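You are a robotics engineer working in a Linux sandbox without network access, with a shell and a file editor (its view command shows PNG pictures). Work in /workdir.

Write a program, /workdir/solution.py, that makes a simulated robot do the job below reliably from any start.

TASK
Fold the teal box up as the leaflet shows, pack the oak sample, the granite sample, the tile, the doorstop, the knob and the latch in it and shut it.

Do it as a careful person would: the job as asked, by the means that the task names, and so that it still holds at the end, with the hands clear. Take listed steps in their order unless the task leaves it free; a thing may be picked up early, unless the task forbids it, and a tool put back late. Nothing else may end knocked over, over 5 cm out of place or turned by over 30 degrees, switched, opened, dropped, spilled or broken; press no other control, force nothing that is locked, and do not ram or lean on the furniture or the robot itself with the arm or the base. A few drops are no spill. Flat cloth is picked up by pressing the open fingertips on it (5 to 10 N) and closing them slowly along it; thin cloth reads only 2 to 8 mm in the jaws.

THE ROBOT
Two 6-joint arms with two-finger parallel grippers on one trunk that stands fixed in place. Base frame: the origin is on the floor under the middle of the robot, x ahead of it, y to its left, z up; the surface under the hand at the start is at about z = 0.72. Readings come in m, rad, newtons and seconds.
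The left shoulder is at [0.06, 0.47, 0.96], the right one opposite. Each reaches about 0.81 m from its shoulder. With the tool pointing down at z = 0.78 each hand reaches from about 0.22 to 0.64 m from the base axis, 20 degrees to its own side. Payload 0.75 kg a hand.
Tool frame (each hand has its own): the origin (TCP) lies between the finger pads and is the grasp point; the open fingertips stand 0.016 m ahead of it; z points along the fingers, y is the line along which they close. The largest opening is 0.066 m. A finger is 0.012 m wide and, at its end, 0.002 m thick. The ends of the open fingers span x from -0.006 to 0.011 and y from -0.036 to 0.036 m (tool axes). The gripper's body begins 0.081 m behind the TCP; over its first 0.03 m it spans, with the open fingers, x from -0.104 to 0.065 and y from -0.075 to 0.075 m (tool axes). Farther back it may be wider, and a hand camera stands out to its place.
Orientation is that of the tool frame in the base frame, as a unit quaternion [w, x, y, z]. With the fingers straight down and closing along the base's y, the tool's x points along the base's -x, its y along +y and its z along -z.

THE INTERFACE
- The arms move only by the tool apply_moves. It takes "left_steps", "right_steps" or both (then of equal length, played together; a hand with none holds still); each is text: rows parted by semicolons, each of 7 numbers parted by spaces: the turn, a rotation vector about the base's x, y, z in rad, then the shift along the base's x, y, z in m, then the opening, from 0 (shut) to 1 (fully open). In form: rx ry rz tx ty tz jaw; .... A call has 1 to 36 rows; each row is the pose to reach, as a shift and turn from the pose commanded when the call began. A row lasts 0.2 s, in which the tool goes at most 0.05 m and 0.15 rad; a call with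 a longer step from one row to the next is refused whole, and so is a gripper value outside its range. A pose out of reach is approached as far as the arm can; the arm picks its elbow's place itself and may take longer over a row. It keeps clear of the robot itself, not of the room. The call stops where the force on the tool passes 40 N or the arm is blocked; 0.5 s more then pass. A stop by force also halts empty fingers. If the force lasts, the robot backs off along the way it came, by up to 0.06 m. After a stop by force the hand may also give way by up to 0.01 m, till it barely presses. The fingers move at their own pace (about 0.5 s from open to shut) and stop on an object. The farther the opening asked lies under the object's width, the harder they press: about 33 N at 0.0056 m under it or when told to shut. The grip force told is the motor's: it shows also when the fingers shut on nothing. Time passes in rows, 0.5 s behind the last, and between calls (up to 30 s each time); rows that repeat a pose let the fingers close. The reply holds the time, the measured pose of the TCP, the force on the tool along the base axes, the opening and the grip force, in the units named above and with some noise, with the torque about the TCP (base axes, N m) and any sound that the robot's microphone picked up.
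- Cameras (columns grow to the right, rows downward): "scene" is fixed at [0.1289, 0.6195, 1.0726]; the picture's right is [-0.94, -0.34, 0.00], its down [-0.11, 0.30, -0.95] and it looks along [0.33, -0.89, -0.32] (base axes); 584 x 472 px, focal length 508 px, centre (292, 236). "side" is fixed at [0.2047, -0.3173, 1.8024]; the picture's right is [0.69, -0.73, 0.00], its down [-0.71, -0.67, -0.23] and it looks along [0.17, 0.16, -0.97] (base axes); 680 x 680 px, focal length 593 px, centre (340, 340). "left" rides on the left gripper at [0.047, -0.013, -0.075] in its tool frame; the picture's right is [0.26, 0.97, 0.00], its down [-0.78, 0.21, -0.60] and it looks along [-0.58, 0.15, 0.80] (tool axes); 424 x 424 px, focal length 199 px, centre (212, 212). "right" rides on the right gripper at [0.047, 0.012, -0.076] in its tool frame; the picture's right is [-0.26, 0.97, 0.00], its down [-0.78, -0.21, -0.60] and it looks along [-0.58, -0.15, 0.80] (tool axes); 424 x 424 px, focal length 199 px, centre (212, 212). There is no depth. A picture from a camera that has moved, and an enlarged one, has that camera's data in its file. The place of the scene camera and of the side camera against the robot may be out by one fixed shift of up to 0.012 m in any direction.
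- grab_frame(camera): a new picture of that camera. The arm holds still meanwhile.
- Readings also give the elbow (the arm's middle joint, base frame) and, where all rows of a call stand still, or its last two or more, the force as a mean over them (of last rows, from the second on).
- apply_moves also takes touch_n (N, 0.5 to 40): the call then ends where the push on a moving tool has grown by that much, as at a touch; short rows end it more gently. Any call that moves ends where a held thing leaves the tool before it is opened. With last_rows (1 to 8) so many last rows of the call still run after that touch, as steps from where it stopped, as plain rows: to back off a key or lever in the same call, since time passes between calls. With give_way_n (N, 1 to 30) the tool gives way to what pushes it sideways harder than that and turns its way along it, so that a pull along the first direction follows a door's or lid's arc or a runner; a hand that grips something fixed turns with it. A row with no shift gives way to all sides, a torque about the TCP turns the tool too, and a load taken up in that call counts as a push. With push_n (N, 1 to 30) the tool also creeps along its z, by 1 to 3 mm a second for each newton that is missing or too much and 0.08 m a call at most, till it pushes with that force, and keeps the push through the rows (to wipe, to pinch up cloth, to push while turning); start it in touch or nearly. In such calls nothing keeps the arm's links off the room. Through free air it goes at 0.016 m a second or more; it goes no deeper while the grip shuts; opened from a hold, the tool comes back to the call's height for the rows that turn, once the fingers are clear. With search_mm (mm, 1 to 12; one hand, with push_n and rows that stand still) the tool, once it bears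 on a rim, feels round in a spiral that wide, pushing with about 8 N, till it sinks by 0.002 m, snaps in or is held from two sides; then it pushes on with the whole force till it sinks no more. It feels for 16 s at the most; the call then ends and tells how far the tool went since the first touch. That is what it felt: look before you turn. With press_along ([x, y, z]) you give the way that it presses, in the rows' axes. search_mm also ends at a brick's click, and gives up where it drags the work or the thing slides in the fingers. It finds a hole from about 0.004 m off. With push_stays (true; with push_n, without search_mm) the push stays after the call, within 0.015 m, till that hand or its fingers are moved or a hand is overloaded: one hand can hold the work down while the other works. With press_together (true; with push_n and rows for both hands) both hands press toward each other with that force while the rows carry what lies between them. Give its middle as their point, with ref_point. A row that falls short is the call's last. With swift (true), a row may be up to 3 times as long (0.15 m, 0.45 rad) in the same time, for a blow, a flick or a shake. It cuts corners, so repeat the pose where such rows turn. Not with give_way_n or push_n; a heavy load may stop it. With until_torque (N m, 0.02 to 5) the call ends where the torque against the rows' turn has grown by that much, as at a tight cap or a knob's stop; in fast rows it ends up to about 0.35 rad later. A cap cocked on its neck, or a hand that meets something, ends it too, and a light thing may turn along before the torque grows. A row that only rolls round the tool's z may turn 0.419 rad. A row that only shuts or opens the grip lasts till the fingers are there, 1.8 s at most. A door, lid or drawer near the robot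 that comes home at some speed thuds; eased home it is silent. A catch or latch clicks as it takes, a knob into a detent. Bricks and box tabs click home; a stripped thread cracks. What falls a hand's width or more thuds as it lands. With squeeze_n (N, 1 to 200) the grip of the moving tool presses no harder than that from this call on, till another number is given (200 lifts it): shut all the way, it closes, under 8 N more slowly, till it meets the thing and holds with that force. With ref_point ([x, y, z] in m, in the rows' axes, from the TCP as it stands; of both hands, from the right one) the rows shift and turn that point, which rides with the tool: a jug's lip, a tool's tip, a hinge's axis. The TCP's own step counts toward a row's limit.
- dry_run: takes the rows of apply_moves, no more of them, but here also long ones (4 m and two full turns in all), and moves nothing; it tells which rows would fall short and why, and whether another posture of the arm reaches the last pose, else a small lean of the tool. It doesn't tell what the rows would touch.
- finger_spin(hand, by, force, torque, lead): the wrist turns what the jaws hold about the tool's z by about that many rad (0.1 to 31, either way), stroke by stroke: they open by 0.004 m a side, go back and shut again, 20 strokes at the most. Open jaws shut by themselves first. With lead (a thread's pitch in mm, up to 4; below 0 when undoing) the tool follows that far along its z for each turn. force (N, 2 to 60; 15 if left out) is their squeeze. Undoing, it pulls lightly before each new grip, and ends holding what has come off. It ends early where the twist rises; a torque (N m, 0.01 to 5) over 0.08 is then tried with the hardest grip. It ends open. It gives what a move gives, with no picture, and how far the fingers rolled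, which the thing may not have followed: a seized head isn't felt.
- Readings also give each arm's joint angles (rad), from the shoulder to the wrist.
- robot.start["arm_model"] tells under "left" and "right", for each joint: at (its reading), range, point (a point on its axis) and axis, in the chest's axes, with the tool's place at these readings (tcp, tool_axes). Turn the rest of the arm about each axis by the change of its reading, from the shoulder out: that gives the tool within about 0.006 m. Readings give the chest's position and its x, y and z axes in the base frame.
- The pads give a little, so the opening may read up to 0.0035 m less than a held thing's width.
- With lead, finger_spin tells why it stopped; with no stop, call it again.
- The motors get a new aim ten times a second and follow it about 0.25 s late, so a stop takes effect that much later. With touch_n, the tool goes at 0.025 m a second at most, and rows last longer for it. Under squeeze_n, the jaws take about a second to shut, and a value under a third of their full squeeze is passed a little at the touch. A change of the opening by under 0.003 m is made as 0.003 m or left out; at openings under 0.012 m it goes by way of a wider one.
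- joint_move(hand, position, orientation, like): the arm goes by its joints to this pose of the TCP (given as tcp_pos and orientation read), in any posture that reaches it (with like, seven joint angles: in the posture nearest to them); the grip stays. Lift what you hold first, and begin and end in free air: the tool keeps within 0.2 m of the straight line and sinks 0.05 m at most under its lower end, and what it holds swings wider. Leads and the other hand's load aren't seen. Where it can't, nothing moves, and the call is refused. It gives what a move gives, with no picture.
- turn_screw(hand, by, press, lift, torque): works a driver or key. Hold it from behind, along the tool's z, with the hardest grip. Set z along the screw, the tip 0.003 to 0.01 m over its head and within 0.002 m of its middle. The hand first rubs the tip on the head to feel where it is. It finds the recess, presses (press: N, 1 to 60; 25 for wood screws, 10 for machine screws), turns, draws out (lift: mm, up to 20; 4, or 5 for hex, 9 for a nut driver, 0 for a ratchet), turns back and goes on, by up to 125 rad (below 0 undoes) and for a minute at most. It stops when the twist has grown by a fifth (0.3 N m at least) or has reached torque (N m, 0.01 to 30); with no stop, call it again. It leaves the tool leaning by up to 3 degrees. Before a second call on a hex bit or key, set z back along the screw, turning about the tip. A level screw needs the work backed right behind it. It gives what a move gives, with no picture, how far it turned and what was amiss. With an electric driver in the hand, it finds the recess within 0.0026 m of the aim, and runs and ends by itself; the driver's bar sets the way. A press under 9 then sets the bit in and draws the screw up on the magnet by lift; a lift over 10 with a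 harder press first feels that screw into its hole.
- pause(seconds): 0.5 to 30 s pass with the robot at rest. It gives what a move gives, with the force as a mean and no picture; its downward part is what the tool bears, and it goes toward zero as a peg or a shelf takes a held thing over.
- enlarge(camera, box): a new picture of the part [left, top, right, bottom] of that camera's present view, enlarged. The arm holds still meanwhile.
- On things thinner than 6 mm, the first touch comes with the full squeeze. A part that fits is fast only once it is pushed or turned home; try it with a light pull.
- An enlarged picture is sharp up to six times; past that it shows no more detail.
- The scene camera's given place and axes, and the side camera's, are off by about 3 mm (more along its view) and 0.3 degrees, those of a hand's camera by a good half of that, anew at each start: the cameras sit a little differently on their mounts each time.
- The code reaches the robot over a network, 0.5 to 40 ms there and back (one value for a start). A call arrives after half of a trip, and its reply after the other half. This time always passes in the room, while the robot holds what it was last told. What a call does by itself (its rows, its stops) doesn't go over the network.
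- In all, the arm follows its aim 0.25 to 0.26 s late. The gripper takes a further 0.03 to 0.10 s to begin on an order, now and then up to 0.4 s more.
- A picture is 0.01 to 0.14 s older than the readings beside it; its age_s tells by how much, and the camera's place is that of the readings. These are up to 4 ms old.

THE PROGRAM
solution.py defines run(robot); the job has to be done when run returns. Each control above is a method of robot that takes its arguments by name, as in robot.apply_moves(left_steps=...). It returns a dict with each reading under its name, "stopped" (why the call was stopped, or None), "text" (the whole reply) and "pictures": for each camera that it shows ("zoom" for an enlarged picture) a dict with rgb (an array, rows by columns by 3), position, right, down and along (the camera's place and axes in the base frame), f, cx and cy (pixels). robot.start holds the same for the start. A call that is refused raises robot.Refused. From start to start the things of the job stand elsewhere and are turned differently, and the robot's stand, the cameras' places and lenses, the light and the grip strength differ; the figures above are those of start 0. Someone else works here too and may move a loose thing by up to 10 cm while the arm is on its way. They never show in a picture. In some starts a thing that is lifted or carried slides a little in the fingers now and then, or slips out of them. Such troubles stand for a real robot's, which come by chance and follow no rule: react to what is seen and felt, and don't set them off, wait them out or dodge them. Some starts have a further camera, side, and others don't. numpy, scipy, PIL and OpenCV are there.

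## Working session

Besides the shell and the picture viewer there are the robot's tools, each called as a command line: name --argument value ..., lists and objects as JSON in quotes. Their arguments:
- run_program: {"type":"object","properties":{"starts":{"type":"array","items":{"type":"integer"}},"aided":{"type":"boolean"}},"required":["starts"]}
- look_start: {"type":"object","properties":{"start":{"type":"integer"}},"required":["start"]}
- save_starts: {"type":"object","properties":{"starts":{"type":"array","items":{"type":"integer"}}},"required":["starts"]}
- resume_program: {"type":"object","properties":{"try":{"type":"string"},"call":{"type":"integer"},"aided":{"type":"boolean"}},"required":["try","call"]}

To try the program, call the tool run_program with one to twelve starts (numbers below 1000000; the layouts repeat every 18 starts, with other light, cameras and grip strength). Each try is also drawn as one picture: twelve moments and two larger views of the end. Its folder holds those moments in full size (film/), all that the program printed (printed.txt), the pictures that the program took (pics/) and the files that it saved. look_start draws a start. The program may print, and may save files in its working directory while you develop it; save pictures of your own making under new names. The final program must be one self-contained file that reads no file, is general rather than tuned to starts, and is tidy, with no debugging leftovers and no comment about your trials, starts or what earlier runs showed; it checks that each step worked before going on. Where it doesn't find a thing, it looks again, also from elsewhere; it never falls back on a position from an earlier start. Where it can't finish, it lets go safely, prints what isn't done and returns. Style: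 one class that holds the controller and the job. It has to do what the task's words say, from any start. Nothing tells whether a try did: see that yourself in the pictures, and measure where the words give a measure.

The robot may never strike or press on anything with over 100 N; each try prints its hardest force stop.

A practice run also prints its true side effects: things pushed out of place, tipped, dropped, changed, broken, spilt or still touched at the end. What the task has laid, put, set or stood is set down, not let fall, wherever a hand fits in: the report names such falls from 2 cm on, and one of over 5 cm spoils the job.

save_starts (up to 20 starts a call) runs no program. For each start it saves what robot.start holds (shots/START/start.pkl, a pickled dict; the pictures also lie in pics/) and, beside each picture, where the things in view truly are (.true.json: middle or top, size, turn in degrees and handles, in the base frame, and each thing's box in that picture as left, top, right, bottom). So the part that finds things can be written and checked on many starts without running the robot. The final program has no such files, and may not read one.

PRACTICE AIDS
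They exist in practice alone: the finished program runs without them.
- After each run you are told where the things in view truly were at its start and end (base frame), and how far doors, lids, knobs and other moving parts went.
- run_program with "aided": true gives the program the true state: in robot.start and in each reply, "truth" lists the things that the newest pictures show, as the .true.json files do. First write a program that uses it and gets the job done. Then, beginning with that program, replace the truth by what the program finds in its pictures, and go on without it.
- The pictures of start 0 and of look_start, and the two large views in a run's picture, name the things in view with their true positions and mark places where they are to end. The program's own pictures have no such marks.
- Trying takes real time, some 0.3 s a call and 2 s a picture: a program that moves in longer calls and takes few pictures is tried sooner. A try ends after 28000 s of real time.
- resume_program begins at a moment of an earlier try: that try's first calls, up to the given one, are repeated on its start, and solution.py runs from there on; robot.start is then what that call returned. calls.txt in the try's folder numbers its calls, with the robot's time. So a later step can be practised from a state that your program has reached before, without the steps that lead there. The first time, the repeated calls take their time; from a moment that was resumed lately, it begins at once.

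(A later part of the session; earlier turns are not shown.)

```bash
cd /workdir/dev; cat g.py; cat c.py
```

```text
import itertools
from types import SimpleNamespace

import cv2
import numpy as np
from scipy.spatial.transform import Rotation

# Lengths are in mm and angles in degrees; joint angles alone are in radians.
HANDS = ('left', 'right')
TABLE = 720.0
OPEN = 65.9


def vec(*values):
    return np.array(values, float)


def shift(x=0.0, y=0.0, z=0.0):
    frame = np.eye(4)
    frame[:3, 3] = x, y, z
    return frame


def spin(rotvec):
    frame = np.eye(4)
    frame[:3, :3] = Rotation.from_rotvec(rotvec).as_matrix()
    return frame


def turn(axis, degrees):
    """Turn about 'x', 'y' or 'z'; an array of angles gives an array of frames."""
    angle = np.radians(degrees)
    i, j = {'x': (1, 2), 'y': (2, 0), 'z': (0, 1)}[axis]
    frame = np.zeros(np.shape(angle) + (4, 4)) + np.eye(4)
    frame[..., i, i] = frame[..., j, j] = np.cos(angle)
    frame[..., j, i] = np.sin(angle)
    frame[..., i, j] = -np.sin(angle)
    return frame


def inverse(frame):
    return np.linalg.inv(frame)


def apply(frame, points):
    return points @ np.swapaxes(frame[..., :3, :3], -1, -2) + (frame[..., None, :3, 3] if np.ndim(points) > 1 else frame[..., :3, 3])


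def turn_between(a, b):
    return Rotation.from_matrix(b[:3, :3] @ a[:3, :3].T).as_rotvec()


def gap(a, b):
    """Distance and angle between two frames."""
    return np.linalg.norm(b[:3, 3] - a[:3, 3]), np.degrees(np.linalg.norm(turn_between(a, b)))


def blend(a, b, share):
    frame = spin(share * turn_between(a, b)) @ a
    frame[:3, 3] = a[:3, 3] + share * (b[:3, 3] - a[:3, 3])
    return frame


def sweep(first, last, step=10.0):
    return np.linspace(first, last, int(np.ceil(abs(last - first) / step)) + 1)


def on_table(pose):
    """Frame of a place (x, y, yaw) on the table, or of an array of them."""
    pose = np.asarray(pose, float)
    frame = turn('z', pose[..., 2])
    frame[..., :2, 3] = pose[..., :2]
    frame[..., 2, 3] = TABLE
    return frame


# ---------------------------------------------------------------- the arms
# A hand's frame has the tool's axes and lies midway between the fingertips.
SHOULDER = {'left': vec(60, 470, 960), 'right': vec(60, -470, 960)}
JOINT_SIGN = {'left': vec(-1, 1, 1, -1, 1, -1), 'right': np.ones(6)}
JOINT_AXES = 'zyyzyz'
LINKS = ((0, 0, 0), (59.5, 0, 300), (0, 0, 300), (0, 0, 0), (0, 0, 0), (0, 0, 199.8))
JOINT_LOW = vec(-3.05, -1.81, 0.30, -3.05, -1.83, -3.05)
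JOINT_HIGH = vec(3.05, 1.22, 3.10, 3.05, 2.19, 3.05)
JOINT_STIFFNESS = vec(150, 300, 230, 25, 170, 15) * 1000  # N mm per rad
TIPS = shift(2, 0, 15)
DOWN = turn('y', 180)
ROLLS = (np.eye(4), turn('z', 180))
HAND_HULL = np.array(
    [(x, y, -65) for x in (-28, 28) for y in (-45, 45)]
    + [(x, y, z) for x in (-66, 63) for y in (-75, 75) for z in (-96, -126)]
    + [(-110, y, z) for y in (-30, 30) for z in (-100, -160)]
    + [(x, y, z) for x in (-35, 35) for y in (-35, 35) for z in (-155, -185, -215)], float)
PLATE_FRONT, PLATE_TOP = 180.0, 833.0


def hand_gap(frames, width, points):
    """For each hand frame, how far the nearest of these points stays from the hand."""
    x, y, z = np.moveaxis(apply(inverse(frames), points), -1, 0)
    y, back = np.abs(y), -z
    finger = np.maximum.reduce([np.abs(x) - 7 - 0.31 * back, y - width / 2 - 2 - 0.36 * back,
                                width / 2 + 0.07 * back - y, z, back - 96])
    rail = np.maximum.reduce([np.abs(x) - 65, y - 75, 96 - back, back - 128])
    wrist = np.maximum.reduce([np.abs(x + 25) - 85, y - 35, 96 - back, back - 240])
    return np.minimum(finger, np.minimum(rail, wrist)).min(-1)


def chain(hand, q):
    """Frames of the six joints and, last, of the hand."""
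    frame, frames = shift(*SHOULDER[hand]), []
    for axis, angle, link in zip(JOINT_AXES, np.degrees(q), LINKS):
        frame = frame @ turn(axis, angle)
        frames.append(frame)
        frame = frame @ shift(*link)
    return np.array(frames + [frame @ TIPS])


def forward(hand, q):
    return chain(hand, q)[-1]


def backward(hand, frames):
    """Joint angles for hand frames, in both postures of the wrist (first axis)."""
    wrist = (frames @ inverse(shift(*LINKS[5]) @ TIPS))[..., :3, 3] - SHOULDER[hand]
    out, up = np.hypot(wrist[..., 0], wrist[..., 1]), wrist[..., 2]
    upper, lower, crook = np.hypot(59.5, 300), 300.0, np.arctan2(59.5, 300)
    bend = np.arccos(np.clip((out ** 2 + up ** 2 - upper ** 2 - lower ** 2) / (2 * upper * lower), -1, 1))
    q1 = np.arctan2(wrist[..., 1], wrist[..., 0])
    q2 = np.arctan2(out, up) - np.arctan2(lower * np.sin(bend), upper + lower * np.cos(bend)) - crook
    q3 = bend + crook
    m = turn('y', -np.degrees(q2 + q3)) @ turn('z', -np.degrees(q1)) @ frames
    q4, q6 = np.arctan2(m[..., 1, 2], m[..., 0, 2]), np.arctan2(m[..., 2, 1], -m[..., 2, 0])
    q5 = np.arccos(np.clip(m[..., 2, 2], -1, 1))
    return np.stack([np.stack([q1, q2, q3, q4, q5, q6], -1),
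                     np.stack([q1, q2, q3, q4 - np.copysign(np.pi, q4), -q5, q6 - np.copysign(np.pi, q6)], -1)])


def nearest(postures, like):
    postures = like + (postures - like + np.pi) % (2 * np.pi) - np.pi
    far = np.abs(postures - like).sum(-1, keepdims=True)
    return np.where(far[0] <= far[1], postures[0], postures[1])


def joint_path(hand, frames):
    """Joint angles along paths of frames (..., n, 4, 4), begun with the forearm rolled least."""
    postures = backward(hand, frames)
    first = postures[:, ..., 0, :]
    path = [np.where(np.abs(first[0][..., 3:4]) < 1.9, first[0], first[1])]
    for i in range(1, frames.shape[-3]):
        path.append(nearest(postures[:, ..., i, :], path[-1]))
    return np.stack(path, -2)


# ---------------------------------------------------------------- the box
# Its frame lies on the table under the middle of the floor; y points to the front wall.
CARD = 3.0


def make_panels():
    """Each panel's parent, its hinge (x outward, z up) and its outline, all in the flat blank."""
    def whole(half):
        return half + [(-x, y) for x, y in half[::-1]]

    def hinge(x, y, heading):
        return shift(x, y, CARD / 2) @ turn('z', heading)

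    panels = {
        'floor': (None, np.eye(4), whole([(96.5, -101.5), (96.5, 101.5)])),
        'front': ('floor', hinge(0, 101.5, 90), whole([(96.5, 101.5), (98, 107), (98, 150.5)])),
        'rim': ('front', hinge(0, 150.5, 90), whole([(93.8, 150.5), (93.8, 157.3)])),
        'inner': ('rim', hinge(0, 157.3, 90),
                  whole([(93.8, 157.3), (91, 203.5), (71, 203.5), (69, 206.3), (38, 206.3), (36, 203.5)])),
        'back': ('floor', hinge(0, -101.5, -90), whole([(96.3, -151), (96.3, -101.5)])),
        'lid': ('back', hinge(0, -151, -90), whole([(92.5, -344), (92.5, -151)])),
        'tuck': ('lid', hinge(0, -343, -90), whole([(75.5, -385), (86, -343)]))}
    for mark, k in (('+', 1), ('-', -1)):
        def half(outline):
            return [(k * x, y) for x, y in outline[::k]]
        panels['side' + mark] = ('floor', hinge(k * 96.5, 0, 90 - 90 * k),
                                 half([(96.5, -99), (145.5, -99), (145.5, 99), (96.5, 99)]))
        panels['front ear' + mark] = ('side' + mark, hinge(k * 122, 98.2, 90),
                                      half([(100, 98.2), (143.7, 98.2), (143.7, 136.5), (134.5, 157), (100, 157)]))
        panels['back ear' + mark] = ('side' + mark, hinge(k * 122, -98.2, -90),
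                                     half([(100, -155), (134.3, -155), (143.5, -135.5), (143.5, -98.2), (100, -98.2)]))
        panels['wing' + mark] = ('lid', hinge(k * 91, -255, 90 - 90 * k),
                                 half([(91, -337.5), (133, -321.5), (133, -202), (122, -181), (114, -170.5),
                                       (107, -164), (100, -160), (91, -157.5)]))
    return {name: SimpleNamespace(parent=parent, hinge=frame, unhinge=inverse(frame), outline=np.array(outline, float))
            for name, (parent, frame, outline) in panels.items()}


PANELS = make_panels()


def folded(bends):
    """For each panel, the frame that takes its flat outline to where these bends put it."""
    frames = {}
    for name, panel in PANELS.items():
        own = panel.hinge @ turn('y', -bends.get(name, 0.0)) @ panel.unhinge
        frames[name] = frames[panel.parent] @ own if panel.parent else own
    return frames


def crease(name, bends):
    """Frame of a panel's hinge, fixed to its parent."""
    return folded(bends)[PANELS[name].parent] @ PANELS[name].hinge


def facing(hinge, angle, out, along=0.0, off=0.0):
    """Hand that points at a hinge from `angle`, its tips `out` from it and `off` to the outer side."""
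    return hinge @ turn('y', -angle) @ shift(out, along, -off) @ turn('y', -90) @ turn('z', 90)


def along_outline(outline, step, height):
    edges = [np.linspace(a, b, int(np.linalg.norm(b - a) / step) + 1, endpoint=False)
             for a, b in zip(outline, np.roll(outline, -1, 0))]
    return np.insert(np.concatenate(edges), 2, height, axis=1)


def rim_points(bends, step=20.0):
    """Points all round every panel, in the box's frame."""
    return np.concatenate([apply(frame, along_outline(PANELS[name].outline, step, CARD / 2))
                           for name, frame in folded(bends).items()])


# ---------------------------------------------------------------- the things to pack
def oblong(length, width, middle=0.0):
    return np.array([(middle + x * length / 2, y * width / 2) for x, y in ((-1, -1), (1, -1), (1, 1), (-1, 1))])


def disc(diameter):
    angles = np.radians(np.arange(0, 360, 20))
    return diameter / 2 * np.c_[np.cos(angles), np.sin(angles)]


def kind(shape, outline, width, height):
    return SimpleNamespace(shape=shape, outline=outline, width=width, height=height,
                           radius=np.linalg.norm(outline, axis=1).max())


KINDS = {'oak sample': kind('block', oblong(60, 42), 42, 18), 'granite sample': kind('block', oblong(60, 42), 42, 18),
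         'tile': kind('block', oblong(60, 42), 42, 18), 'doorstop': kind('doorstop', disc(44), 44, 22),
         'knob': kind('knob', disc(32), 32, 22), 'latch': kind('latch', oblong(69, 44), 20, 20)}
SLOTS = (('block', -48, 50), ('block', -48, -54), ('block', 48, 50), ('knob', 50, -8), ('doorstop', 48, -58),
         ('latch', 0, -2))



class Stuck(Exception):
    """A step that cannot be done."""


class BoxPacker:
    # ------------------------------------------------------------ driving the arms
    def __init__(self, robot):
        self.robot = robot
        self.arms = {hand: SimpleNamespace(offset=np.zeros(6), way=np.zeros(6), trim=np.zeros((2, 6)),
                                           push=np.zeros(3), roll=ROLLS[0], jaw=OPEN) for hand in HANDS}
        self.place = vec(0, 0, 0)
        self.bends = dict.fromkeys(PANELS, 0.0)
        self.things = {}
        self.packed = {}
        self.read(robot.start)

    @property
    def box(self):
        return on_table(self.place)

    def read(self, reply):
        self.reply = reply
        for hand, arm in self.arms.items():
            if hand + '_tcp_pos' in reply:
                arm.q = np.delete(reply[hand + '_joint angles'], 2) * JOINT_SIGN[hand]
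                arm.width = reply[hand + '_width'] * 1000
                arm.force = np.array(reply[hand + '_force'])
        return reply

    def hand(self, hand):
        """Where a hand is, in the base frame."""
        return forward(hand, self.arms[hand].q + self.arms[hand].offset)

    def aim(self, hand):
        return forward(hand, self.arms[hand].want + self.arms[hand].offset)

    def reset(self, hand, frame, like=None):
        """Go by the joints to a frame as the motors read it, so that the command is known again."""
        arm, tcp = self.arms[hand], frame @ inverse(TIPS)
        before = arm.q
        like = nearest(backward(hand, frame), before) if like is None else like
        self.read(self.robot.joint_move(
            hand=hand, position=list(tcp[:3, 3] / 1000), like=list(np.insert(like * JOINT_SIGN[hand], 2, 0)),
            orientation=list(np.roll(Rotation.from_matrix(tcp[:3, :3]).as_quat(), 1))))
        arm.command, arm.want, arm.way, arm.push = tcp, arm.q, np.sign(arm.q - before), np.zeros(3)
        arm.lost = False

    def lead(self, hand, q):
        """How far the command has to lead the joints, against their friction and the wanted push."""
        arm, frames = self.arms[hand], chain(hand, q)
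        axes = np.array([frame[:3, 'xyz'.index(axis)] for frame, axis in zip(frames, JOINT_AXES)])
        points, tips, along = frames[:6, :3, 3], frames[6, :3, 3], frames[6, :3, 2]
        weight = 1.2 * points[2] + 0.9 * (tips - 215 * along) + 1.1 * (tips - 125 * along) - 3.2 * points[1]
        load = -np.cross(axes[1], weight)[2] / 1040
        rising = vec(2.2, -4.5 * load, 1, 3.5, 3, 3) / 1000 + arm.trim[0]
        falling = vec(-2.2, -29.5 * load, -13, -2.5, -5, -4) / 1000 + arm.trim[1]
        return (rising * (1 + arm.way) + falling * (1 - arm.way)) / 2 \
            + np.cross(axes, tips - points) @ arm.push / JOINT_STIFFNESS

    def command(self, hand, q):
        arm = self.arms[hand]
        arm.way = np.clip(arm.way + (q - arm.want) / 0.0007, -1, 1)
        arm.want = q
        return forward(hand, q + self.lead(hand, q)) @ inverse(TIPS)

    def send(self, hand, commands, **options):
        """Play commanded TCP frames; tells whether they ran to their end."""
        arm, rows = self.arms[hand], []
        last = arm.command
        for command in commands:
            distance, angle = gap(last, command)
            count = int(max(distance / 48, angle / 8.2)) + 1
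            rows += [blend(last, command, (i + 1) / count) for i in range(count)]
            last = command
        for i in range(0, len(rows), 36):
            text = '; '.join(' '.join('%.5f' % value for value in (
                *turn_between(arm.command, row), *(row - arm.command)[:3, 3] / 1000, arm.jaw / OPEN))
                for row in rows[i:i + 36])
            reply = self.read(self.robot.apply_moves(**{hand + '_steps': text}, **options))
            arm.command = rows[i:i + 36][-1]
            if reply['stopped'] or 'out of reach' in reply['text']:
                self.note('STOP ' + str(reply['stopped'])[:100])
                arm.command, arm.want = forward(hand, arm.q) @ inverse(TIPS), arm.q
                arm.push, arm.lost = np.zeros(3), True
                return False
        return True

    def move(self, hand, path, step=30.0, twist=6.0, push=None, settle=False, frame=None):
        """Take a hand through frames given in the box's frame; `push` is the force to end with."""
        arm = self.arms[hand]
        last, goals = self.aim(hand), []
        for goal in (self.box if frame is None else frame) @ np.reshape(path, (-1, 4, 4)) @ arm.roll:
            distance, angle = gap(last, goal)
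            count = int(max(distance / step, angle / twist)) + 1
            goals += [blend(last, goal, (i + 1) / count) for i in range(count)]
            last = goal
        pushes = [arm.push] * len(goals)
        if push is not None:
            push = self.box[:3, :3] @ (vec(0, 0, -push) if np.isscalar(push) else vec(*push))
            goals += goals[-1:] * (3 - len(goals))
            pushes = np.linspace(arm.push, push, len(goals) + 1)[1:]
        commands = []
        for goal, arm.push in zip(goals, pushes):
            commands.append(self.command(hand, nearest(backward(hand, goal), arm.want + arm.offset) - arm.offset))
        done = self.send(hand, commands)
        if done and settle:
            self.settle(hand)
        return done

    def settle(self, hand):
        """Work off what is left between a free hand and its aim."""
        arm = self.arms[hand]
        for _ in range(2):
            distance, angle = gap(self.hand(hand), self.aim(hand))
            if distance < 1.2 and angle < 0.8:
                return
            error = arm.want - arm.q
            large = np.abs(error) > vec(1, 0.8, 1, 2.5, 2, 4) / 1000
            gain = np.where(error * arm.way > 0, 0.9, 0.5)
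            arm.trim[(arm.way < 0) * 1, np.arange(6)] += np.clip(error, -0.008, 0.008) * large * gain
            arm.way = np.where(large, np.sign(error), arm.way)
            self.send(hand, [self.command(hand, arm.want)])

    def jaws(self, hand, width, squeeze=200):
        arm = self.arms[hand]
        arm.jaw = min(width, OPEN)
        self.send(hand, [arm.command], squeeze_n=squeeze)
        return arm.width

    def wait(self, seconds):
        self.read(self.robot.pause(seconds=seconds))

    def rise(self, hand, height):
        """Straight up, till no part of the hand is lower than this over the table."""
        aim = self.aim(hand)
        lack = TABLE + height - min(aim[2, 3], apply(aim, HAND_HULL)[:, 2].min())
        while lack > 1 and self.room(hand, shift(z=lack) @ aim[None]) < 0:
            lack -= 10
        if lack > 1:
            self.move(hand, shift(z=lack) @ aim @ self.arms[hand].roll, step=45, push=0, frame=np.eye(4))

    def travel(self, hand, frame, posture):
        """By the joints to a frame high in the air."""
        arm = self.arms[hand]
        goal = nearest(backward(hand, frame), posture) - arm.offset
        if not arm.lost:
            count = int(np.abs(goal - arm.want).max() / 0.13) + 1
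            self.send(hand, [self.command(hand, q) for q in np.linspace(arm.want, goal, count + 1)[1:]])
        if arm.lost or np.abs(arm.q - goal).max() > 0.6:
            self.reset(hand, forward(hand, goal), goal)

    def approach(self, hand, path, width, frame=None, rolls=ROLLS):
        """Bring a hand from above to the first frame of a path, rolled the way that suits the whole path."""
        arm = self.arms[hand]
        frame = self.box if frame is None else frame
        path = frame @ np.array(path)
        rooms = [self.room(hand, path @ roll) for roll in rolls]
        rolling = [abs(joint_path(hand, path @ roll)[0, 5] - arm.q[5]) for roll in rolls]
        best = int(np.argmax(np.minimum(rooms, 20) - rolling))
        self.note('room %s %s' % (hand, np.round(rooms)))
        height = rim_points(self.bends)[:, 2].max() + 45
        self.rise(hand, height)
        arm.roll, arm.jaw = rolls[best], min(width, OPEN)
        first = path[0] @ arm.roll
        lack = TABLE + height - min(first[2, 3], apply(first, HAND_HULL)[:, 2].min())
        while lack > 1 and self.room(hand, shift(z=lack) @ first[None]) < 0:
            lack -= 10
        self.travel(hand, shift(z=max(lack, 0)) @ first, joint_path(hand, path @ arm.roll)[0])
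        self.move(hand, path[0], settle=True, frame=np.eye(4))

    def park(self, hand):
        side = 1 if hand == 'left' else -1
        self.approach(hand, [shift(300, side * 420, 1020) @ DOWN], OPEN, frame=np.eye(4))

    # ------------------------------------------------------------ finding room
    def clearance(self, points):
        """Distance of points from the leaflet, which leans back from its foot."""
        ahead, aside, height = np.moveaxis(apply(inverse(self.leaflet), points), -1, 0)
        return np.maximum(0.8 * (0.73 * height - ahead), np.maximum(np.abs(aside) - 215, height - 270))

    def room(self, hand, paths):
        """Least margin of paths (..., n, 4, 4) to the joints' limits, the robot's plate and the leaflet."""
        q = joint_path(hand, paths)
        joints = (np.minimum(q - JOINT_LOW, JOINT_HIGH - q) * vec(100, 250, 100, 100, 100, 100)).min((-1, -2))
        swing = np.abs(np.diff(q[..., 3], prepend=q[..., :1, 3])).max(-1)
        points = apply(paths, HAND_HULL)
        plate = np.maximum(points[..., 0] - PLATE_FRONT, points[..., 2] - PLATE_TOP)
        around = np.minimum.reduce([plate + 10, self.clearance(points), points[..., 2] - TABLE + 5])
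        return np.minimum.reduce([joints, 50 * (1.2 - swing), around.min((-1, -2))])

    def box_room(self, places, support=()):
        """Least margin of the box at these places to what is around it."""
        frames = on_table(places)
        points = apply(frames, rim_points(self.bends))
        room = np.minimum(self.clearance(points), np.where(points[..., 2] > TABLE + 30, points[..., 0] - PLATE_FRONT, 99))
        for name, place in self.things.items():
            beside = np.linalg.norm(points[..., :2] - place[:2], axis=-1) - KINDS[name].radius
            room = np.minimum(room, np.maximum(beside, points[..., 2] - TABLE - 25))
        corners = np.concatenate([PANELS[name].outline for name in ('floor', *support)])
        corners = apply(frames, np.c_[corners, np.zeros(len(corners))])
        return np.minimum(room.min(-1), corners[..., 0].min(-1) - self.table_edge + 10)

    def room_for(self, places, needs, support):
        room = self.box_room(places, support)
        for hand, path in needs:
            good = room > -15
            paths = on_table(places[good])[:, None] @ np.array(path)
            room[good] = np.minimum(room[good], np.max([self.room(hand, paths @ roll) for roll in ROLLS], 0))
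        return room

    def best_place(self, needs, support=()):
        """Where the box should stand for these (hand, path) needs; its own place if that will do."""
        places = np.array([self.place, *itertools.product(range(280, 561, 10), range(-460, 41, 20), range(-48, 41, 8))])
        room = self.room_for(places, needs, support)
        way = np.linalg.norm((places - self.place) * (1, 1, 3), axis=1)
        best = 0 if room[0] > 12 else np.argmax(np.minimum(room, 28) - way / 60 - 3 * (way > 0))
        self.note('place %s room %.0f (here %.0f)' % (np.round(places[best]), room[best], room[0]))
        return places[best]

    def route(self, place):
        return np.linspace(self.place, place, int(np.abs((place - self.place) * (1, 1, 3)).max() / 25) + 2)

    def drag(self, grip, place):
        """Slide the box to a place by a grip that the right hand has on it."""
        if np.any(place != self.place):
            self.move('right', on_table(self.route(place)) @ shift(z=1) @ grip, step=20, twist=4, frame=np.eye(4))
            self.place = place
            self.move('right', grip)

    def make_room(self, needs, support=()):
        """Carry the box, by one of its side walls, to where the hands can do what comes next."""
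        place = self.best_place(needs, support)
        if np.all(place == self.place):
            return
        route = on_table(self.route(place))
        grips = [facing(crease(side, self.bends), self.bends[side], 24, along)
                 for side in ('side+', 'side-') if self.bends[side] > 60 for along in (0, -45, 45)]
        grip = max(grips, key=lambda g: min(25, max(self.room('right', route @ g @ roll) for roll in ROLLS)))
        above = grip @ shift(z=-50)
        self.approach('right', [above, *inverse(self.box) @ route @ grip], 26)
        self.move('right', grip)
        self.jaws('right', 0)
        self.drag(grip, place)
        self.jaws('right', 20)
        self.move('right', above)
        self.look()
```

```bash
cd /workdir/dev; cat j.py; cat p.py; cat dv.py; cat e24.py; cat e27.py
```

```text
    # ------------------------------------------------------------ folding
    @staticmethod
    def ear_pinch(ear, angle, width, height=0.0):
        """The inner fingertip stands just behind an ear's hinge, the outer one beyond the ear's end."""
        inward = -5 * np.sign(PANELS[ear].hinge[0, 1] * PANELS[ear].hinge[0, 3])
        return facing(PANELS[ear].hinge @ shift(-3.2, inward, CARD / 2 + height), angle, 0, off=width / 2)

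    def ear_pinch_path(self, ear):
        return [self.ear_pinch(ear, 87.6, 63, 45)] + [self.ear_pinch(ear, angle, 60) for angle in sweep(88, 138)]

    def tip_ear(self, ear):
        """Tip a flat ear up by its end edge, so that it can be taken hold of."""
        arm = self.arms['right']
        self.approach('right', self.ear_pinch_path(ear), OPEN)
        for level in (87.0, 85.5, 88.0, 84.0):
            self.move('right', self.ear_pinch(ear, level, 64, 5), settle=True)
            self.move('right', self.ear_pinch(ear, level, 64), push=8)
            self.jaws('right', 0, squeeze=7)
            self.note('pinched')
            if arm.width > 52:
                self.move('right', self.ear_pinch(ear, 93, arm.width), twist=0.5, push=16)
                self.note('caught')
            for angle in (102, 120, 138):
                if arm.width > 45:
                    self.move('right', self.ear_pinch(ear, angle, arm.width), twist=2.4)
            self.note('tipped')
            if arm.width > 45:
                break
            self.move('right', shift(z=10) @ self.aim('right') @ arm.roll, push=0, frame=np.eye(4))
            self.jaws('right', OPEN)
        else:
            raise Stuck('the %s does not come up' % ear)
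        width = arm.width
        self.jaws('right', OPEN)
        self.move('right', self.ear_pinch(ear, 110, (width + OPEN) / 2))
        self.move('right', self.ear_pinch(ear, 110, OPEN, 45), push=0)
        self.look()

    @staticmethod
    def ear_edges(ear, angle, height=0.0):
        """The fingers lie against the long edges of a tipped ear, whose side wall stands at `angle`."""
        hinge = PANELS[PANELS[ear].parent].hinge
        along = 126 * np.sign(hinge[1, 1] * PANELS[ear].hinge[1, 3])
        return facing(hinge @ turn('y', -angle) @ shift(25.4, along, 4.5 + height), 90, 0)

    def wall_path(self, name, rest, top, length):
        hinge = crease(name, self.bends)
        return [facing(hinge, 65, length + 25, off=22)] + [facing(hinge, angle, 24) for angle in sweep(65, top)]

    def raise_side(self, ear):
        """Hold a tipped ear by its edges, take the blank to where there is room, and turn the side wall up a little."""
        side = PANELS[ear].parent
        lift = [self.ear_edges(ear, angle) for angle in sweep(0, 55)]
        place = self.best_place([('right', lift), ('right', self.wall_path(side, 24, 140, 49))])
        route = inverse(self.box) @ on_table(self.route(place))
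        self.approach('right', [self.ear_edges(ear, 0, 45), *route @ lift[0], *route[-1] @ lift], 62)
        self.move('right', lift[0], step=15, settle=True)
        self.jaws('right', 0, squeeze=25)
        self.note('edge grip')
        self.drag(lift[0], place)
        self.move('right', lift)
        self.note('lifted')
        self.move('right', [self.ear_edges(ear, angle) for angle in sweep(45, 25)])
        self.jaws('right', 56)
        self.move('right', self.ear_edges(ear, 25, 60))
        self.look()

    def take_flap(self, hinge, rest, angle, length, out, path):
        """Shut the jaws on a flap's faces; the hand may point more steeply than the flap lies. Gives the grip's radius."""
        slant = np.radians(angle - rest)
        outer, inner = length * np.sin(slant) + CARD / 2, out * np.tan(slant) - CARD / 2
        off = (outer + inner) / 2 - 1
        self.approach('right', [facing(hinge, angle, length + 20, off=off), *path], max(outer - inner + 9, 20))
        self.move('right', facing(hinge, angle, out, off=off), step=15, settle=True)
        self.jaws('right', 0)
        self.note('flap grip')
        radius = out / np.cos(slant) + 3 * np.sin(slant)
        self.move('right', facing(hinge, angle, radius), step=6)
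        return radius

    def overbend(self, name, length, top=140, hold=20):
        """Bend a flap far past upright and hold it there, so that it springs back to about upright."""
        hinge, rest = crease(name, self.bends), self.bends[name]
        first = max(65, rest)
        radius = self.take_flap(hinge, rest, first, length, 18 if rest < 45 else 24,
                                [facing(hinge, angle, 24) for angle in sweep(first, top)])
        self.move('right', [facing(hinge, angle, radius) for angle in sweep(first, top)])
        self.note('over')
        self.wait(hold)
        self.move('right', [facing(hinge, angle, radius) for angle in sweep(top, 82)])
        self.jaws('right', 22)
        self.move('right', facing(hinge, 82, length + 25))
        self.look()

    def ear_grip(self, ear, angle, out=42.0, depth=14.0):
        """The hand comes down along the hinge of an upright ear and has it between the fingers."""
        hinge = crease(ear, self.bends)
        up = np.sign(hinge[2, 1])
        return hinge @ turn('y', -angle) @ shift(out, up * (21.7 - depth), 0) @ turn('x', 90 * up)

    def ear_path(self, ear):
        rest = self.bends[ear]
        return [self.ear_grip(ear, rest, depth=-30)] + [self.ear_grip(ear, angle) for angle in sweep(rest, 158)]

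    @staticmethod
    def holding_down(mark):
        """The left hand's shut fingers on the front flap, away from the side wall with this mark."""
        tips = shift(-55 if mark == '+' else 55, 183, CARD) @ turn('x', -35) @ DOWN @ turn('z', 90)
        return [shift(z=40) @ tips, tips]

    def hold_down(self, path, newtons=14):
        """Lower the left hand till it bears on what is under it."""
        arm = self.arms['left']
        self.approach('left', path, 0)
        self.move('left', shift(z=14) @ path[-1], step=10)
        free = arm.force[2]
        for height in range(10, -30, -2):
            self.move('left', shift(z=height) @ path[-1])
            if arm.force[2] - free > newtons:
                break
        self.note('held at %d' % height, 'left')

    def turn_ear(self, ear):
        self.approach('right', self.ear_path(ear), 22)
        self.look()
        path = self.ear_path(ear)
        self.move('right', path[:2], step=15, settle=True)
        self.jaws('right', 0)
        self.move('right', path[2:], twist=8)
        self.note('ear over')
        self.wait(15)
        self.move('right', [self.ear_grip(ear, angle) for angle in sweep(158, 90)], twist=8)
        self.jaws('right', 16)
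        self.move('right', self.ear_grip(ear, 90, depth=-30))

    def turn_ears(self, mark):
        ears = [ear for ear in ('front ear' + mark, 'back ear' + mark) if self.bends[ear] < 75]
        hold = self.holding_down(mark)
        self.make_room([('left', hold)] + [('right', self.ear_path(ear)) for ear in ears])
        self.hold_down(hold)
        for ear in ears:
            self.turn_ear(ear)
        self.move('left', hold[0])
        self.look()

    def tilt_path(self, wall, ear):
        hinge, grip = PANELS[wall].hinge, self.ear_grip(ear, self.bends[ear], 32, 28)
        return [grip @ shift(z=-55)] + [hinge @ turn('y', angle) @ inverse(hinge) @ grip for angle in sweep(0, 50)]

    def tilt_tray(self, wall):
        """Tip the tray over a flat wall's hinge: the table bends the wall, which then stands off it."""
        path = self.tilt_path(wall, wall + ' ear-')
        self.make_room([('right', path)], (wall,))
        self.approach('right', path, 20)
        self.move('right', path[1], step=15, settle=True)
        self.jaws('right', 0)
        self.move('right', path[2:], push=10)
        self.note('tilted')
        self.wait(10)
        self.move('right', path[:0:-1], push=0)
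        self.jaws('right', 16)
        self.move('right', path[0])
        self.look()

    def raise_front(self):
        """Take the whole front flap deep between the fingers and bring the front wall upright."""
        hinge = PANELS['front'].hinge
        path = [facing(hinge, angle, 42) for angle in sweep(45, 110)]
        self.make_room([('right', [facing(hinge, 45, 120, off=24)] + path)], ('front',))
        radius = self.take_flap(hinge, self.bends['front'], 45, 94, 40, path)
        self.move('right', [facing(hinge, angle, radius) for angle in sweep(45, 110)])
        self.note('front up')
        self.wait(15)
        self.move('right', [facing(hinge, angle, radius) for angle in sweep(110, 58)])
        self.jaws('right', 30)
        self.move('right', facing(hinge, 58, 125))
        self.look()

    @staticmethod
    def inner_grip(front, curl, out=24.0):
        return facing(crease('inner', {'front': front, 'rim': curl / 2}), curl / 2, out)

    def curl_inner(self):
        """Bend the two creases of the wall's top, while the front wall is kept low."""
        front, curl = self.bends['front'], self.bends['rim'] + self.bends['inner']
        low = front - 4
        path = [self.inner_grip(front, curl, 75)] + [self.inner_grip(low, c) for c in sweep(curl, 141 - low)]
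        self.make_room([('right', path)])
        self.approach('right', path, 22)
        self.move('right', path[1], step=15, settle=True)
        self.jaws('right', 0)
        self.move('right', path[2:], push=15)
        self.note('curled')
        self.wait(15)
        self.move('right', [self.inner_grip(front, c) for c in sweep(141 - front, 50)], push=0)
        self.jaws('right', 24)
        self.move('right', self.inner_grip(front, 50, 75))
        self.look()

    @staticmethod
    def rolling(front, curl, angle, width, slide=0.0):
        """The inner fingertip lies on the inner wall, or the back of that finger on the wall's edge."""
        wall = crease('inner', {'front': front, 'rim': curl / 2}) @ turn('y', -curl / 2)
        slant = max(angle + 20 - front - curl, 0)
        contact = wall @ shift(46, 0, -CARD / 2) @ turn('y', -slant) @ shift(-13, 0, 0)
        return facing(shift(0, contact[1, 3] - slide, contact[2, 3]) @ turn('z', 90), angle, 0, off=width / 2 + 2)

    def roll_in(self):
        front, curl = self.bends['front'], self.bends['rim'] + self.bends['inner']
        path = [shift(0, 10, 25) @ self.rolling(front, curl, 120, OPEN)]
        path += [self.rolling(*key) for key in (
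            (front, curl, 120, OPEN), (front + 2, 70, 120, OPEN, 6), (front + 4, 90, 120, OPEN, 10),
            (58, 110, 110, OPEN, 10), (65, 125, 95, OPEN, 10), (75, 135, 90, OPEN, 10))]
        self.make_room([('right', path)])
        self.approach('right', path, OPEN)
        for frame in path[1:]:
            self.move('right', frame, step=8, push=8)
            self.note('roll')
        self.snap(); self.snap('right')
        for width, height in ((40, 26), (28, 20), (18, 16), (0, 15)):
            self.arms['right'].jaw = width
            self.move('right', facing(shift(0, 93 - max(width, 9) / 2, height) @ turn('z', 90), 90, 0), step=4)
            self.note('pinch')
        self.snap()
        self.jaws('right', 30)
        self.note('let go')
        self.move('right', shift(z=70) @ facing(shift(0, 88, 15) @ turn('z', 90), 90, 0), push=0)
        self.look()

    # ------------------------------------------------------------ packing
    def obstacles(self, but=None):
        """Points along the edges of the box and round the tops of the things."""
        points = [apply(self.box, rim_points(self.bends, 6))]
        for name, place in self.things.items():
            if name != but:
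                points.append(apply(on_table(place), along_outline(KINDS[name].outline, 6, KINDS[name].height)))
        return np.concatenate(points)

    @staticmethod
    def thing_grip(place, lean, height=0.0):
        """The fingers lie against a thing's long sides; the hand leans along it."""
        return on_table(place) @ shift(z=11.5 + height) @ turn('y', lean) @ DOWN @ shift(z=6)

    def usable(self, hand, grip, width, points):
        """Margin of a grip that is come to from above, for either roll of the hand."""
        paths = np.array([[shift(z=60) @ grip @ roll, grip @ roll] for roll in ROLLS])
        rooms = self.room(hand, paths)
        if rooms.max() < 0:
            return rooms
        return np.minimum(rooms, 2 * hand_gap(paths[:, 1], width, points) + 6)

    def plan_packing(self, name):
        """The best hand, grip and free slot for a thing."""
        shape, place, points = KINDS[name].shape, self.things[name], self.obstacles(name)
        yaws = range(0, 360, 20) if shape in ('knob', 'doorstop') else (place[2], place[2] + 180)
        best, plan = -np.inf, None
        for hand in HANDS:
            sets = []
            for slot, yaw, lean in itertools.product(SLOTS, (90, -90), (0, 10, 20, 30)):
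                if slot[0] == shape and slot not in self.packed.values():
                    goal = vec(*apply(self.box, vec(*slot[1:], 0))[:2], self.place[2] + yaw)
                    grip = self.thing_grip(goal, lean, CARD)
                    sets.append((self.usable(hand, grip, KINDS[name].width + 6, points), lean, slot, grip))
            for yaw, lean in itertools.product(yaws, (0, 10, 20, 30, 40)):
                grip = self.thing_grip(vec(*place[:2], yaw), lean)
                rooms = self.usable(hand, grip, KINDS[name].width + 20, points)
                for set_rooms, set_lean, slot, set_grip in sets:
                    room = np.minimum(rooms, set_rooms)
                    score = min(room.max(), 16) - lean / 8 - abs(lean - set_lean) / 2
                    if room.max() > 4 and abs(lean - set_lean) <= 20 and score > best:
                        roll = ROLLS[room.argmax()]
                        best, plan = score, SimpleNamespace(hand=hand, take=grip @ roll, put=set_grip @ roll, slot=slot)
        return plan

    def pack_thing(self, name, plan):
        hand, base, width = plan.hand, np.eye(4), KINDS[name].width
        self.approach(hand, [shift(z=45) @ plan.take, plan.take], width + 22, base, rolls=ROLLS[:1])
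        self.move(hand, plan.take, step=15, settle=True, frame=base)
        self.jaws(hand, 0, squeeze=25)
        self.note('took ' + name, hand)
        self.move(hand, shift(z=75) @ plan.take, frame=base)
        self.travel(hand, shift(z=75) @ plan.put, joint_path(hand, plan.put[None])[0])
        self.move(hand, shift(z=25) @ plan.put, step=15, settle=True, frame=base)
        self.move(hand, plan.put, step=8, push=3, frame=base)
        self.note('put ' + name, hand)
        self.jaws(hand, self.arms[hand].width + 9)
        self.move(hand, shift(z=75) @ plan.put, step=20, push=0, frame=base)
        self.packed[name] = plan.slot
        self.things[name] = vec(*apply(self.box, vec(*plan.slot[1:], 0))[:2], self.place[2] + 90)

import pickle
np.set_printoptions(precision=1, suppress=True, linewidth=200)
TN={'front wall':'front','wall top':'rim','inner wall':'inner','back wall':'back','lid':'lid','lid flap':'tuck'}
for a_,m_ in(('left','+'),('right','-')): TN.update({a_+' side':'side'+m_,a_+' front ear':'front ear'+m_,a_+' back ear':'back ear'+m_,a_+' lid wing':'wing'+m_})
DQ6={'right':vec(10.5,8.8,-12.1,-26,4.3,-4.3)/1e3,'left':vec(3.6,-11.2,11.2,-15.5,-13.9,-2.6)/1e3*JOINT_SIGN['left']}
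def short(n): return n.replace('front ','f').replace('back ','b')
class Dev(BoxPacker):
    tb=None; shown=None; verbose=1
    def read(s,r):
        super().read(r)
        if s.tb is None: s.tb={}; s.shown={}; s.tbox=None; s.tt={}
        for t in r.get('truth',[]) or []:
            if 'now' in t: s.tb[TN[t['name'][9:]]]=t['now']
            elif t['name']=='teal box': s.tbox=t
            elif t['name'] in('oak sample','granite sample','tile','doorstop','knob','latch'):
                s.tt[t['name']]=t
        for l in r.get('text','').split('\n'):
            if any(w in l for w in('sound','short','heard','click','micro','thud')): print('   !',l[:140])
        return r
    def tplace(s): t=s.tbox; return vec(t['centre'][0]*1e3,t['centre'][1]*1e3,t['yaw']%360-180)
    def note(s,text,hand='right'):
        if text[:4]=='room' and max(map(float,text.split('[')[1][:-1].split()))>8: return
        if text[:4] in('room','plac'): print(text); return
        a=s.arm=s.arms[hand]; B=inverse(s.box); e=(B@s.hand(hand)-B@s.aim(hand))[:3,3]
        ch={short(n):v for n,v in s.tb.items() if abs(v-s.shown.get(n,0))>1}; s.shown.update({n:v for n,v in s.tb.items() if short(n) in ch})
        d=B[:3,:3]@np.r_[(s.tplace()-s.place)[:2],0]
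        print(f"[{text}] w{a.width:.1f} e{np.round(e)} F{np.round(B[:3,:3]@a.force)} box{np.round([d[0],d[1],s.tbox['centre'][2]*1e3-721.5,s.tplace()[2]-s.place[2],s.tbox['tilt']])}".replace('. ',' ').replace('.]',']').replace('  ',' '),str(ch).replace("'",'').replace(': ',' '))
    def look(s,tag='look'):
        s.note(tag); s.place=s.tplace(); s.bends.update(s.tb)
    def snap(s,cam='scene',P=(0,0,30),half=200):
        if cam in('left','right'): return s.read(s.robot.grab_frame(camera=cam))
        pic=PICS[cam]; d=apply(s.box,vec(*P))/1e3-pic['position']; z=d@pic['along']
        u=pic['cx']+pic['f']*(d@pic['right'])/z; v=pic['cy']+pic['f']*(d@pic['down'])/z; k=pic['f']*half/1e3/z
        H,W=pic['shape']; kx=k*W/H; u=np.clip(u,kx,W-kx); v=np.clip(v,k,H-k)
        return s.read(s.robot.enlarge(camera=cam,box=[int(b) for b in(u-kx,v-k,u+kx,v+k)]))
    def begin(s,bends=None):
        for h in HANDS: s.arms[h].offset=DQ6[h]
        s.leaflet=on_table((670,-80,0)); s.table_edge=200
        s.things={n:vec(*p) for n,p in {'knob':(588,107,0),'doorstop':(360,123,0),'latch':(464,148,172),'oak sample':(268,173,-67),'granite sample':(565,218,-100),'tile':(437,289,39)}.items()}
        if bends: s.tb={**bends,**s.tb}
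        s.shown=dict(s.tb)
        if s.tbox is None: s.read(s.robot.grab_frame(camera='scene'))
        s.place=s.tplace(); s.bends.update(s.tb)
        for h in HANDS: s.reset(h,shift(z=15)@forward(h,s.arms[h].q)); s.arms[h].jaw=s.arms[h].width
    def must(s,n,lo):
        if s.bends[n]<lo: raise SystemExit('FAIL '+n)
    def end(s): print('END',len(open('calls.txt').readlines()) if 0 else '',{n:v for n,v in s.tb.items() if abs(v)>1})
PICS={'scene': {'position': [-0.1326, 1.4752, 1.3194], 'right': [-0.9493, -0.3143, 0.0], 'down': [-0.0934, 0.282, -0.9549], 'along': [0.3001, -0.9065, -0.2971], 'f': 648.4, 'cx': 292.0, 'cy': 236.0, 'shape': [472, 584]}, 'side': {'position': [0.2578, -0.0938, 1.8417], 'right': [0.2755, -0.9613, 0.0], 'down': [-0.9447, -0.2707, -0.185], 'along': [0.1778, 0.051, -0.9827], 'f': 586.9, 'cx': 340.0, 'cy': 340.0, 'shape': [680, 680]}}
class X(Dev):
    @staticmethod
    def rolling(y, z, lean, width, aside):
        """The outer fingertip at (y, z), the hand leaning outward and to the near side."""
        return facing(shift(0, y, z) @ turn('y', -aside) @ turn('z', 90), 90 - lean, 0, off=-width / 2)
    def keys(s):
        f=s.bends['front']; on=lambda a,r=38:(101.5+r*np.cos(np.radians(a))+2*np.sin(np.radians(a)),1.5+r*np.sin(np.radians(a))-2*np.cos(np.radians(a)))
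        return [(190,35,55,50),(125,33,55,50),(*on(87),55,50),(*on(87),35,48),(*on(87),15,48),(105,28,10,46),(105,20,8,40),(104,14,5,30),(103,14,3,16),(103,14,0,9)]
    def roll(s):
        anchor=shift(0,-15,CARD)@turn('x',28)@DOWN
        apath=[shift(z=60)@anchor,anchor]
        best=None
        for aside in (0,15,30):
            path=[s.rolling(*k,aside) for k in s.keys()]
            needs=[('left',path),('right',apath)]
            p=s.best_place(needs); r=s.room_for(p[None],needs,())[0]
            if best is None or r>best[0]+8: best=(r,aside,path,needs)
        r,aside,path,needs=best; print('aside',aside)
        s.make_room(needs)
        s.approach('right',apath,0); s.move('right',shift(z=8)@anchor,settle=True); s.move('right',anchor,push=(0,0,-15)); s.note('anchor')
        s.approach('left',path,50); s.look()
        pushes=[0,0,(0,-3,0),(0,-2,-2),(0,0,-4),(0,0,-5),(0,0,-5),(0,0,-5),(0,0,-5),(0,0,-5)]
        for k,frame,push in list(zip(s.keys(),path,pushes))[1:]:
            s.arms['left'].jaw=k[3] if k[3]>10 else 0
            ok=s.move('left',frame,step=10,twist=4,push=push); s.note(str(np.round(k)),'left')
            if k[2] in(35,10,5,0): s.snap(P=(0,80,40),half=120)
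            if not ok: break
        s.jaws('left',0); s.note('shut','left'); s.snap('left')
        s.jaws('left',30); s.note('open','left')
        s.move('left',shift(z=70)@path[-1],push=0); s.move('right',apath[0],push=0); s.look()
def run(robot):
    b=X(robot); b.begin({'front ear-': 87, 'side-': 82.8, 'back ear-': 90, 'front ear+': 87.9, 'side+': 81.9,'back ear+':90,'front':37.8,'rim':55.2})
    b.roll(); b.end()
class X(Dev):
    def wing(s,name,back,angle,pitch=0):
        h=crease(name,{'back':back,'lid':-2}); up=np.sign(h[2,1]) if back>3 else 1
        return facing(h,angle,26,up*56)@turn('y',-up*85)
    def wing_path(s,name):
        r=s.bends['back']; g=s.wing(name,r,0); p=g.copy(); p[:3,:3]=s.wing(name,28,0)[:3,:3]
        return [p@shift(z=-45),p]+[s.wing(name,35,a) for a in sweep(0,160)]
    def tuck_path(s):
        r=s.bends['back']; h=crease('tuck',s.bends); p=facing(h,15,20)
        h=crease('tuck',{'back':8})
        return [p@shift(z=-45),p]+[facing(h,a,20) for a in sweep(15,152)]
    def tilt(s,top=75):
        hinge=PANELS['back'].hinge; grip=facing(shift(0,98.1,1.5)@turn('z',90),90,28)
        path=[grip@shift(z=-55)]+[hinge@turn('y',a)@inverse(hinge)@grip for a in sweep(0,top)]
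        here=s.best_place([('right',path)],('back',))
        g=[facing(shift(x,y,3)@turn('z',90),70,8)@turn('z',90) for x in(-48,48) for y in(-54,50)]
        there=s.best_place([('left',g),('right',[grip])])
        s.approach('right',path[:2],30); s.move('right',grip,settle=True); s.jaws('right',0); s.note('grip')
        s.drag(grip,here)
        s.move('right',path[2:],push=5); s.note('tilted'); s.wait(5); s.move('right',path[:0:-1],push=0); s.note('down')
        s.drag(grip,there)
        s.jaws('right',30); s.move('right',path[0]); s.look()
    def bend(s,name,path,back):
        s.approach('right',path,30); s.move('right',path[1],step=15,settle=True); s.jaws('right',0); s.note('grip')
        s.move('right',path[2:],twist=7); s.note('over'); s.wait(20)
        s.move('right',back,twist=7); s.jaws('right',26); s.move('right',back[-1]@shift(z=-45)); s.look()
    def push(s,back,lid,at,angle):
        T=crease('lid',{'back':back})@turn('y',-lid)@shift(at,0,-CARD/2)
        return facing(shift(0,T[1,3],T[2,3])@turn('z',-90),angle,0)
def run(robot):
    b=X(robot); b.begin({'front ear-': 89.6, 'side-': 88.7, 'back ear-': 90.0, 'front ear+': 89.6, 'side+': 88.7, 'back ear+': 89.9, 'front': 89.5, 'rim': 80.4, 'inner': 98.6})
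    b.park('left'); b.tilt(); b.park('right')
    for n in KINDS:
        plan=b.plan_packing(n)
        if plan is None: print('no plan',n); continue
        b.pack_thing(n,plan)
    b.park('left'); b.look(); b.read(robot.grab_frame(camera='side'))
    for n,t in b.tt.items(): print(n,apply(inverse(b.box),np.array(t['centre'])*1e3).round(),t['tilt'],b.packed.get(n))
    b.things={}
    b.make_room([('right',b.wing_path('wing+')),('right',b.wing_path('wing-')),('right',b.tuck_path())])
    for n in('wing+','wing-'): b.bend(n,b.wing_path(n),[b.wing(n,35,a) for a in sweep(150,95)]+[b.wing(n,22,95)])
    b.bend('tuck',b.tuck_path(),[facing(crease('tuck',{'back':8}),a,20) for a in sweep(145,98)]+[facing(crease('tuck',{'back':22}),98,20)])
    b.snap(P=(0,-100,30)); b.end()
```

```bash
cd /workdir; cat dev/mk dev/last; ls runs | tail -8; ls runs/040_start6 runs/040_start6/film; cat runs/040_start6/printed.txt | cut -c1-230 | tail -80; cat runs/040_start6/calls.txt | cut -c1-100 | tail -75
```

```text
#!/bin/bash
cd /workdir/dev; cat "$@" > ../solution.py; python3 -m py_compile ../solution.py
#!/bin/bash
cat $(ls -d /workdir/runs/* | tail -1)/printed.txt | cut -c1-${1:-190}
033_start6
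034_start6
035_start6
036_start6
037_start6
038_start6
039_start6
040_start6
runs/040_start6:
calls.txt
film
film.png
pics
printed.txt
solution.py

runs/040_start6/film:
00_716s.png
01_757s.png
02_757s.png
03_797s.png
04_839s.png
05_884s.png
06_884s.png
07_937s.png
08_987s.png
09_1041s.png
10_1041s.png
11_1053s.png
place [ 348. -101.  -16.] room 24 (here 24)
place [320. -40.   0.] room 24 (here -49)
   ! heard: click, click
[grip] w8.4 e[0 2 3] F[2 6 0] box[-0 1 0 0 0] {inner 100.0}
[tilted] w8.9 e[ 2 -1 -1] F[ 1 -0 6] box[ -3 -82 96  1 69] {back 69.5}
[down] w8.4 e[-1 1 2] F[-4 -9 5] box[-5 1 -0 0 0] {back 13.4}
[look] w30.5 e[-2 0 1] F[ 1 2 -3] box[-4 0 -0 0 0] {inner 97.9, back 15.1}
[took oak sample] w41.0 e[-0 1 0] F[ 2 -2 4] box[ 0 0 -0 0 0] {lid -3.6}
[put oak sample] w41.0 e[-1 1 2] F[-4 10 10] box[ 0 0 -0 0 0] {}
[took granite sample] w41.6 e[-4 2 0] F[ 7 -3 0] box[-4 1 -0 1 0] {}
[put granite sample] w41.6 e[-1 0 1] F[-6 7 9] box[-4 1 -0 1 0] {}
[took tile] w41.3 e[ 1 0 -0] F[-2 -0 3] box[-2 2 -0 0 0] {}
[put tile] w41.3 e[ 1 -0 4] F[-4 11 11] box[-2 2 -0 0 0] {}
[took doorstop] w42.7 e[-2 0 0] F[-2 2 4] box[-1 1 -0 0 0] {}
[put doorstop] w42.7 e[ 0 -0 3] F[-2 4 8] box[-1 1 -0 0 0] {}
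[took knob] w29.2 e[-3 1 1] F[ 0 -0 0] box[ 1 1 -0 0 0] {}
[put knob] w29.2 e[-0 1 1] F[-5 7 9] box[ 1 1 -0 0 0] {}
[took latch] w19.2 e[-0 -1 2] F[ 5 -4 0] box[ 1 1 -0 0 0] {}
[put latch] w19.2 e[0 1 3] F[-4 7 10] box[ 1 1 -0 0 0] {}
[look] w65.9 e[-1 -1 0] F[ 1 -0 0] box[ 1 1 -0 0 0] {}
oak sample [-50.  50.  12.] 0 ('block', -48, 50)
granite sample [48. 51. 12.] 0 ('block', 48, 50)
tile [-47. -55.  12.] 0 ('block', -48, -54)
doorstop [ 47. -55.  14.] 0 ('doorstop', 48, -58)
knob [ 49. -10.  14.] 0 ('knob', 50, -8)
latch [-2. -1. 13.] 0 ('latch', 0, -2)
place [320. -40.   8.] room 9 (here -46)
[look] w19.7 e[2 0 3] F[-0 1 -3] box[-2 5 -0 -1 0] {}
[grip] w3.8 e[ 2 -1 -1] F[ 0 -0 2] box[ 0 0 -0 0 0] {back 12.9, lid 1.9}
[over] w3.8 e[ 2 -3 0] F[4 1 2] box[-19  7 14  6  9] {back 24.8, tuck -17.5, lid -1.7, wing+ 138.9}
[look] w26.2 e[-0 -2 2] F[ 0 1 -3] box[-34 -4 -0  5  0] {back 21.2, tuck -8.4, lid -3.7, wing+ 83.3}
[grip] w2.7 e[-1 1 -1] F[ 3 -0 1] box[ 0 0 -0 0 0] {back 18.8, lid 1.6}
[over] w5.1 e[-6 1 -3] F[-6 0 -2] box[ 3 3 2 -2 1] {back 36.0, tuck -20.8, lid -9.3, wing- 138.0}
[look] w25.9 e[ 1 -0 0] F[ 0 0 -4] box[10 -4 -0 -2 0] {back 21.4, tuck -9.1, lid -3.8, wing- 83.3}
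[grip] w1.9 e[1 1 3] F[-1 -1 0] box[ 0 1 -0 0 0] {back 20.1, tuck 12.9, lid -1.0}
[over] w1.9 e[ 2 4 12] F[-14 -9 33] box[ 2 3 -0 0 0] {back -0.1, tuck 144.0, lid 14.4}
[look] w25.9 e[-1 4 14] F[ 0 -0 -3] box[ 1 1 -0 0 0] {back 1.8, tuck 84.6, lid -2.2}
END  {'front ear-': 89.6, 'side-': 88.7, 'back ear-': 90.0, 'front ear+': 89.6, 'side+': 88.7, 'back ear+': 89.9, 'front': 89.5, 'rim': 81.1, 'inner': 97.9, 'back': 1.8, 'tuck': 84.6, 'lid': -2.2, 'wing-': 83.3, 'wing+': 83.2}
491 880.8 s apply_moves
492 881.9 s apply_moves
493 883.0 s apply_moves
494 883.7 s apply_moves
495 884.5 s apply_moves
496 885.8 s apply_moves
497 886.5 s apply_moves
498 887.2 s apply_moves
499 888.7 s apply_moves
500 889.9 s apply_moves
501 897.6 s apply_moves
502 899.1 s apply_moves
503 900.4 s apply_moves
504 901.2 s apply_moves
505 901.9 s apply_moves
506 903.3 s apply_moves
507 905.0 s apply_moves
508 906.5 s apply_moves
509 907.7 s apply_moves
510 912.2 s apply_moves
511 912.9 s apply_moves
512 912.9 s grab_frame
513 919.0 s apply_moves
514 920.0 s apply_moves
515 920.7 s apply_moves
516 921.4 s apply_moves
517 922.5 s apply_moves
518 923.4 s apply_moves
519 924.5 s apply_moves
520 925.3 s apply_moves
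521 927.0 s apply_moves
522 927.9 s apply_moves
523 929.1 s apply_moves
524 936.9 s apply_moves
525 940.2 s apply_moves
526 941.4 s apply_moves
527 942.1 s apply_moves
528 942.8 s apply_moves
529 943.9 s apply_moves
530 944.6 s apply_moves
531 945.4 s apply_moves
532 946.3 s apply_moves
533 953.8 s apply_moves
534 974.3 s pause
535 978.0 s apply_moves
536 979.0 s apply_moves
537 979.9 s apply_moves
538 981.0 s apply_moves
539 984.7 s apply_moves
540 986.1 s apply_moves
541 986.8 s apply_moves
542 987.5 s apply_moves
543 988.8 s apply_moves
544 989.5 s apply_moves
545 990.5 s apply_moves
546 997.9 s apply_moves
547 1018.4 s pause
548 1022.2 s apply_moves
549 1023.2 s apply_moves
550 1024.1 s apply_moves
551 1025.2 s apply_moves
552 1028.3 s apply_moves
553 1029.3 s apply_moves
554 1030.0 s apply_moves
555 1030.7 s apply_moves
556 1031.8 s apply_moves
557 1032.5 s apply_moves
558 1033.2 s apply_moves
559 1034.2 s apply_moves
560 1040.7 s apply_moves
561 1047.2 s pause
562 1050.5 s apply_moves
563 1051.9 s apply_moves
564 1052.8 s apply_moves
565 1052.8 s enlarge
```

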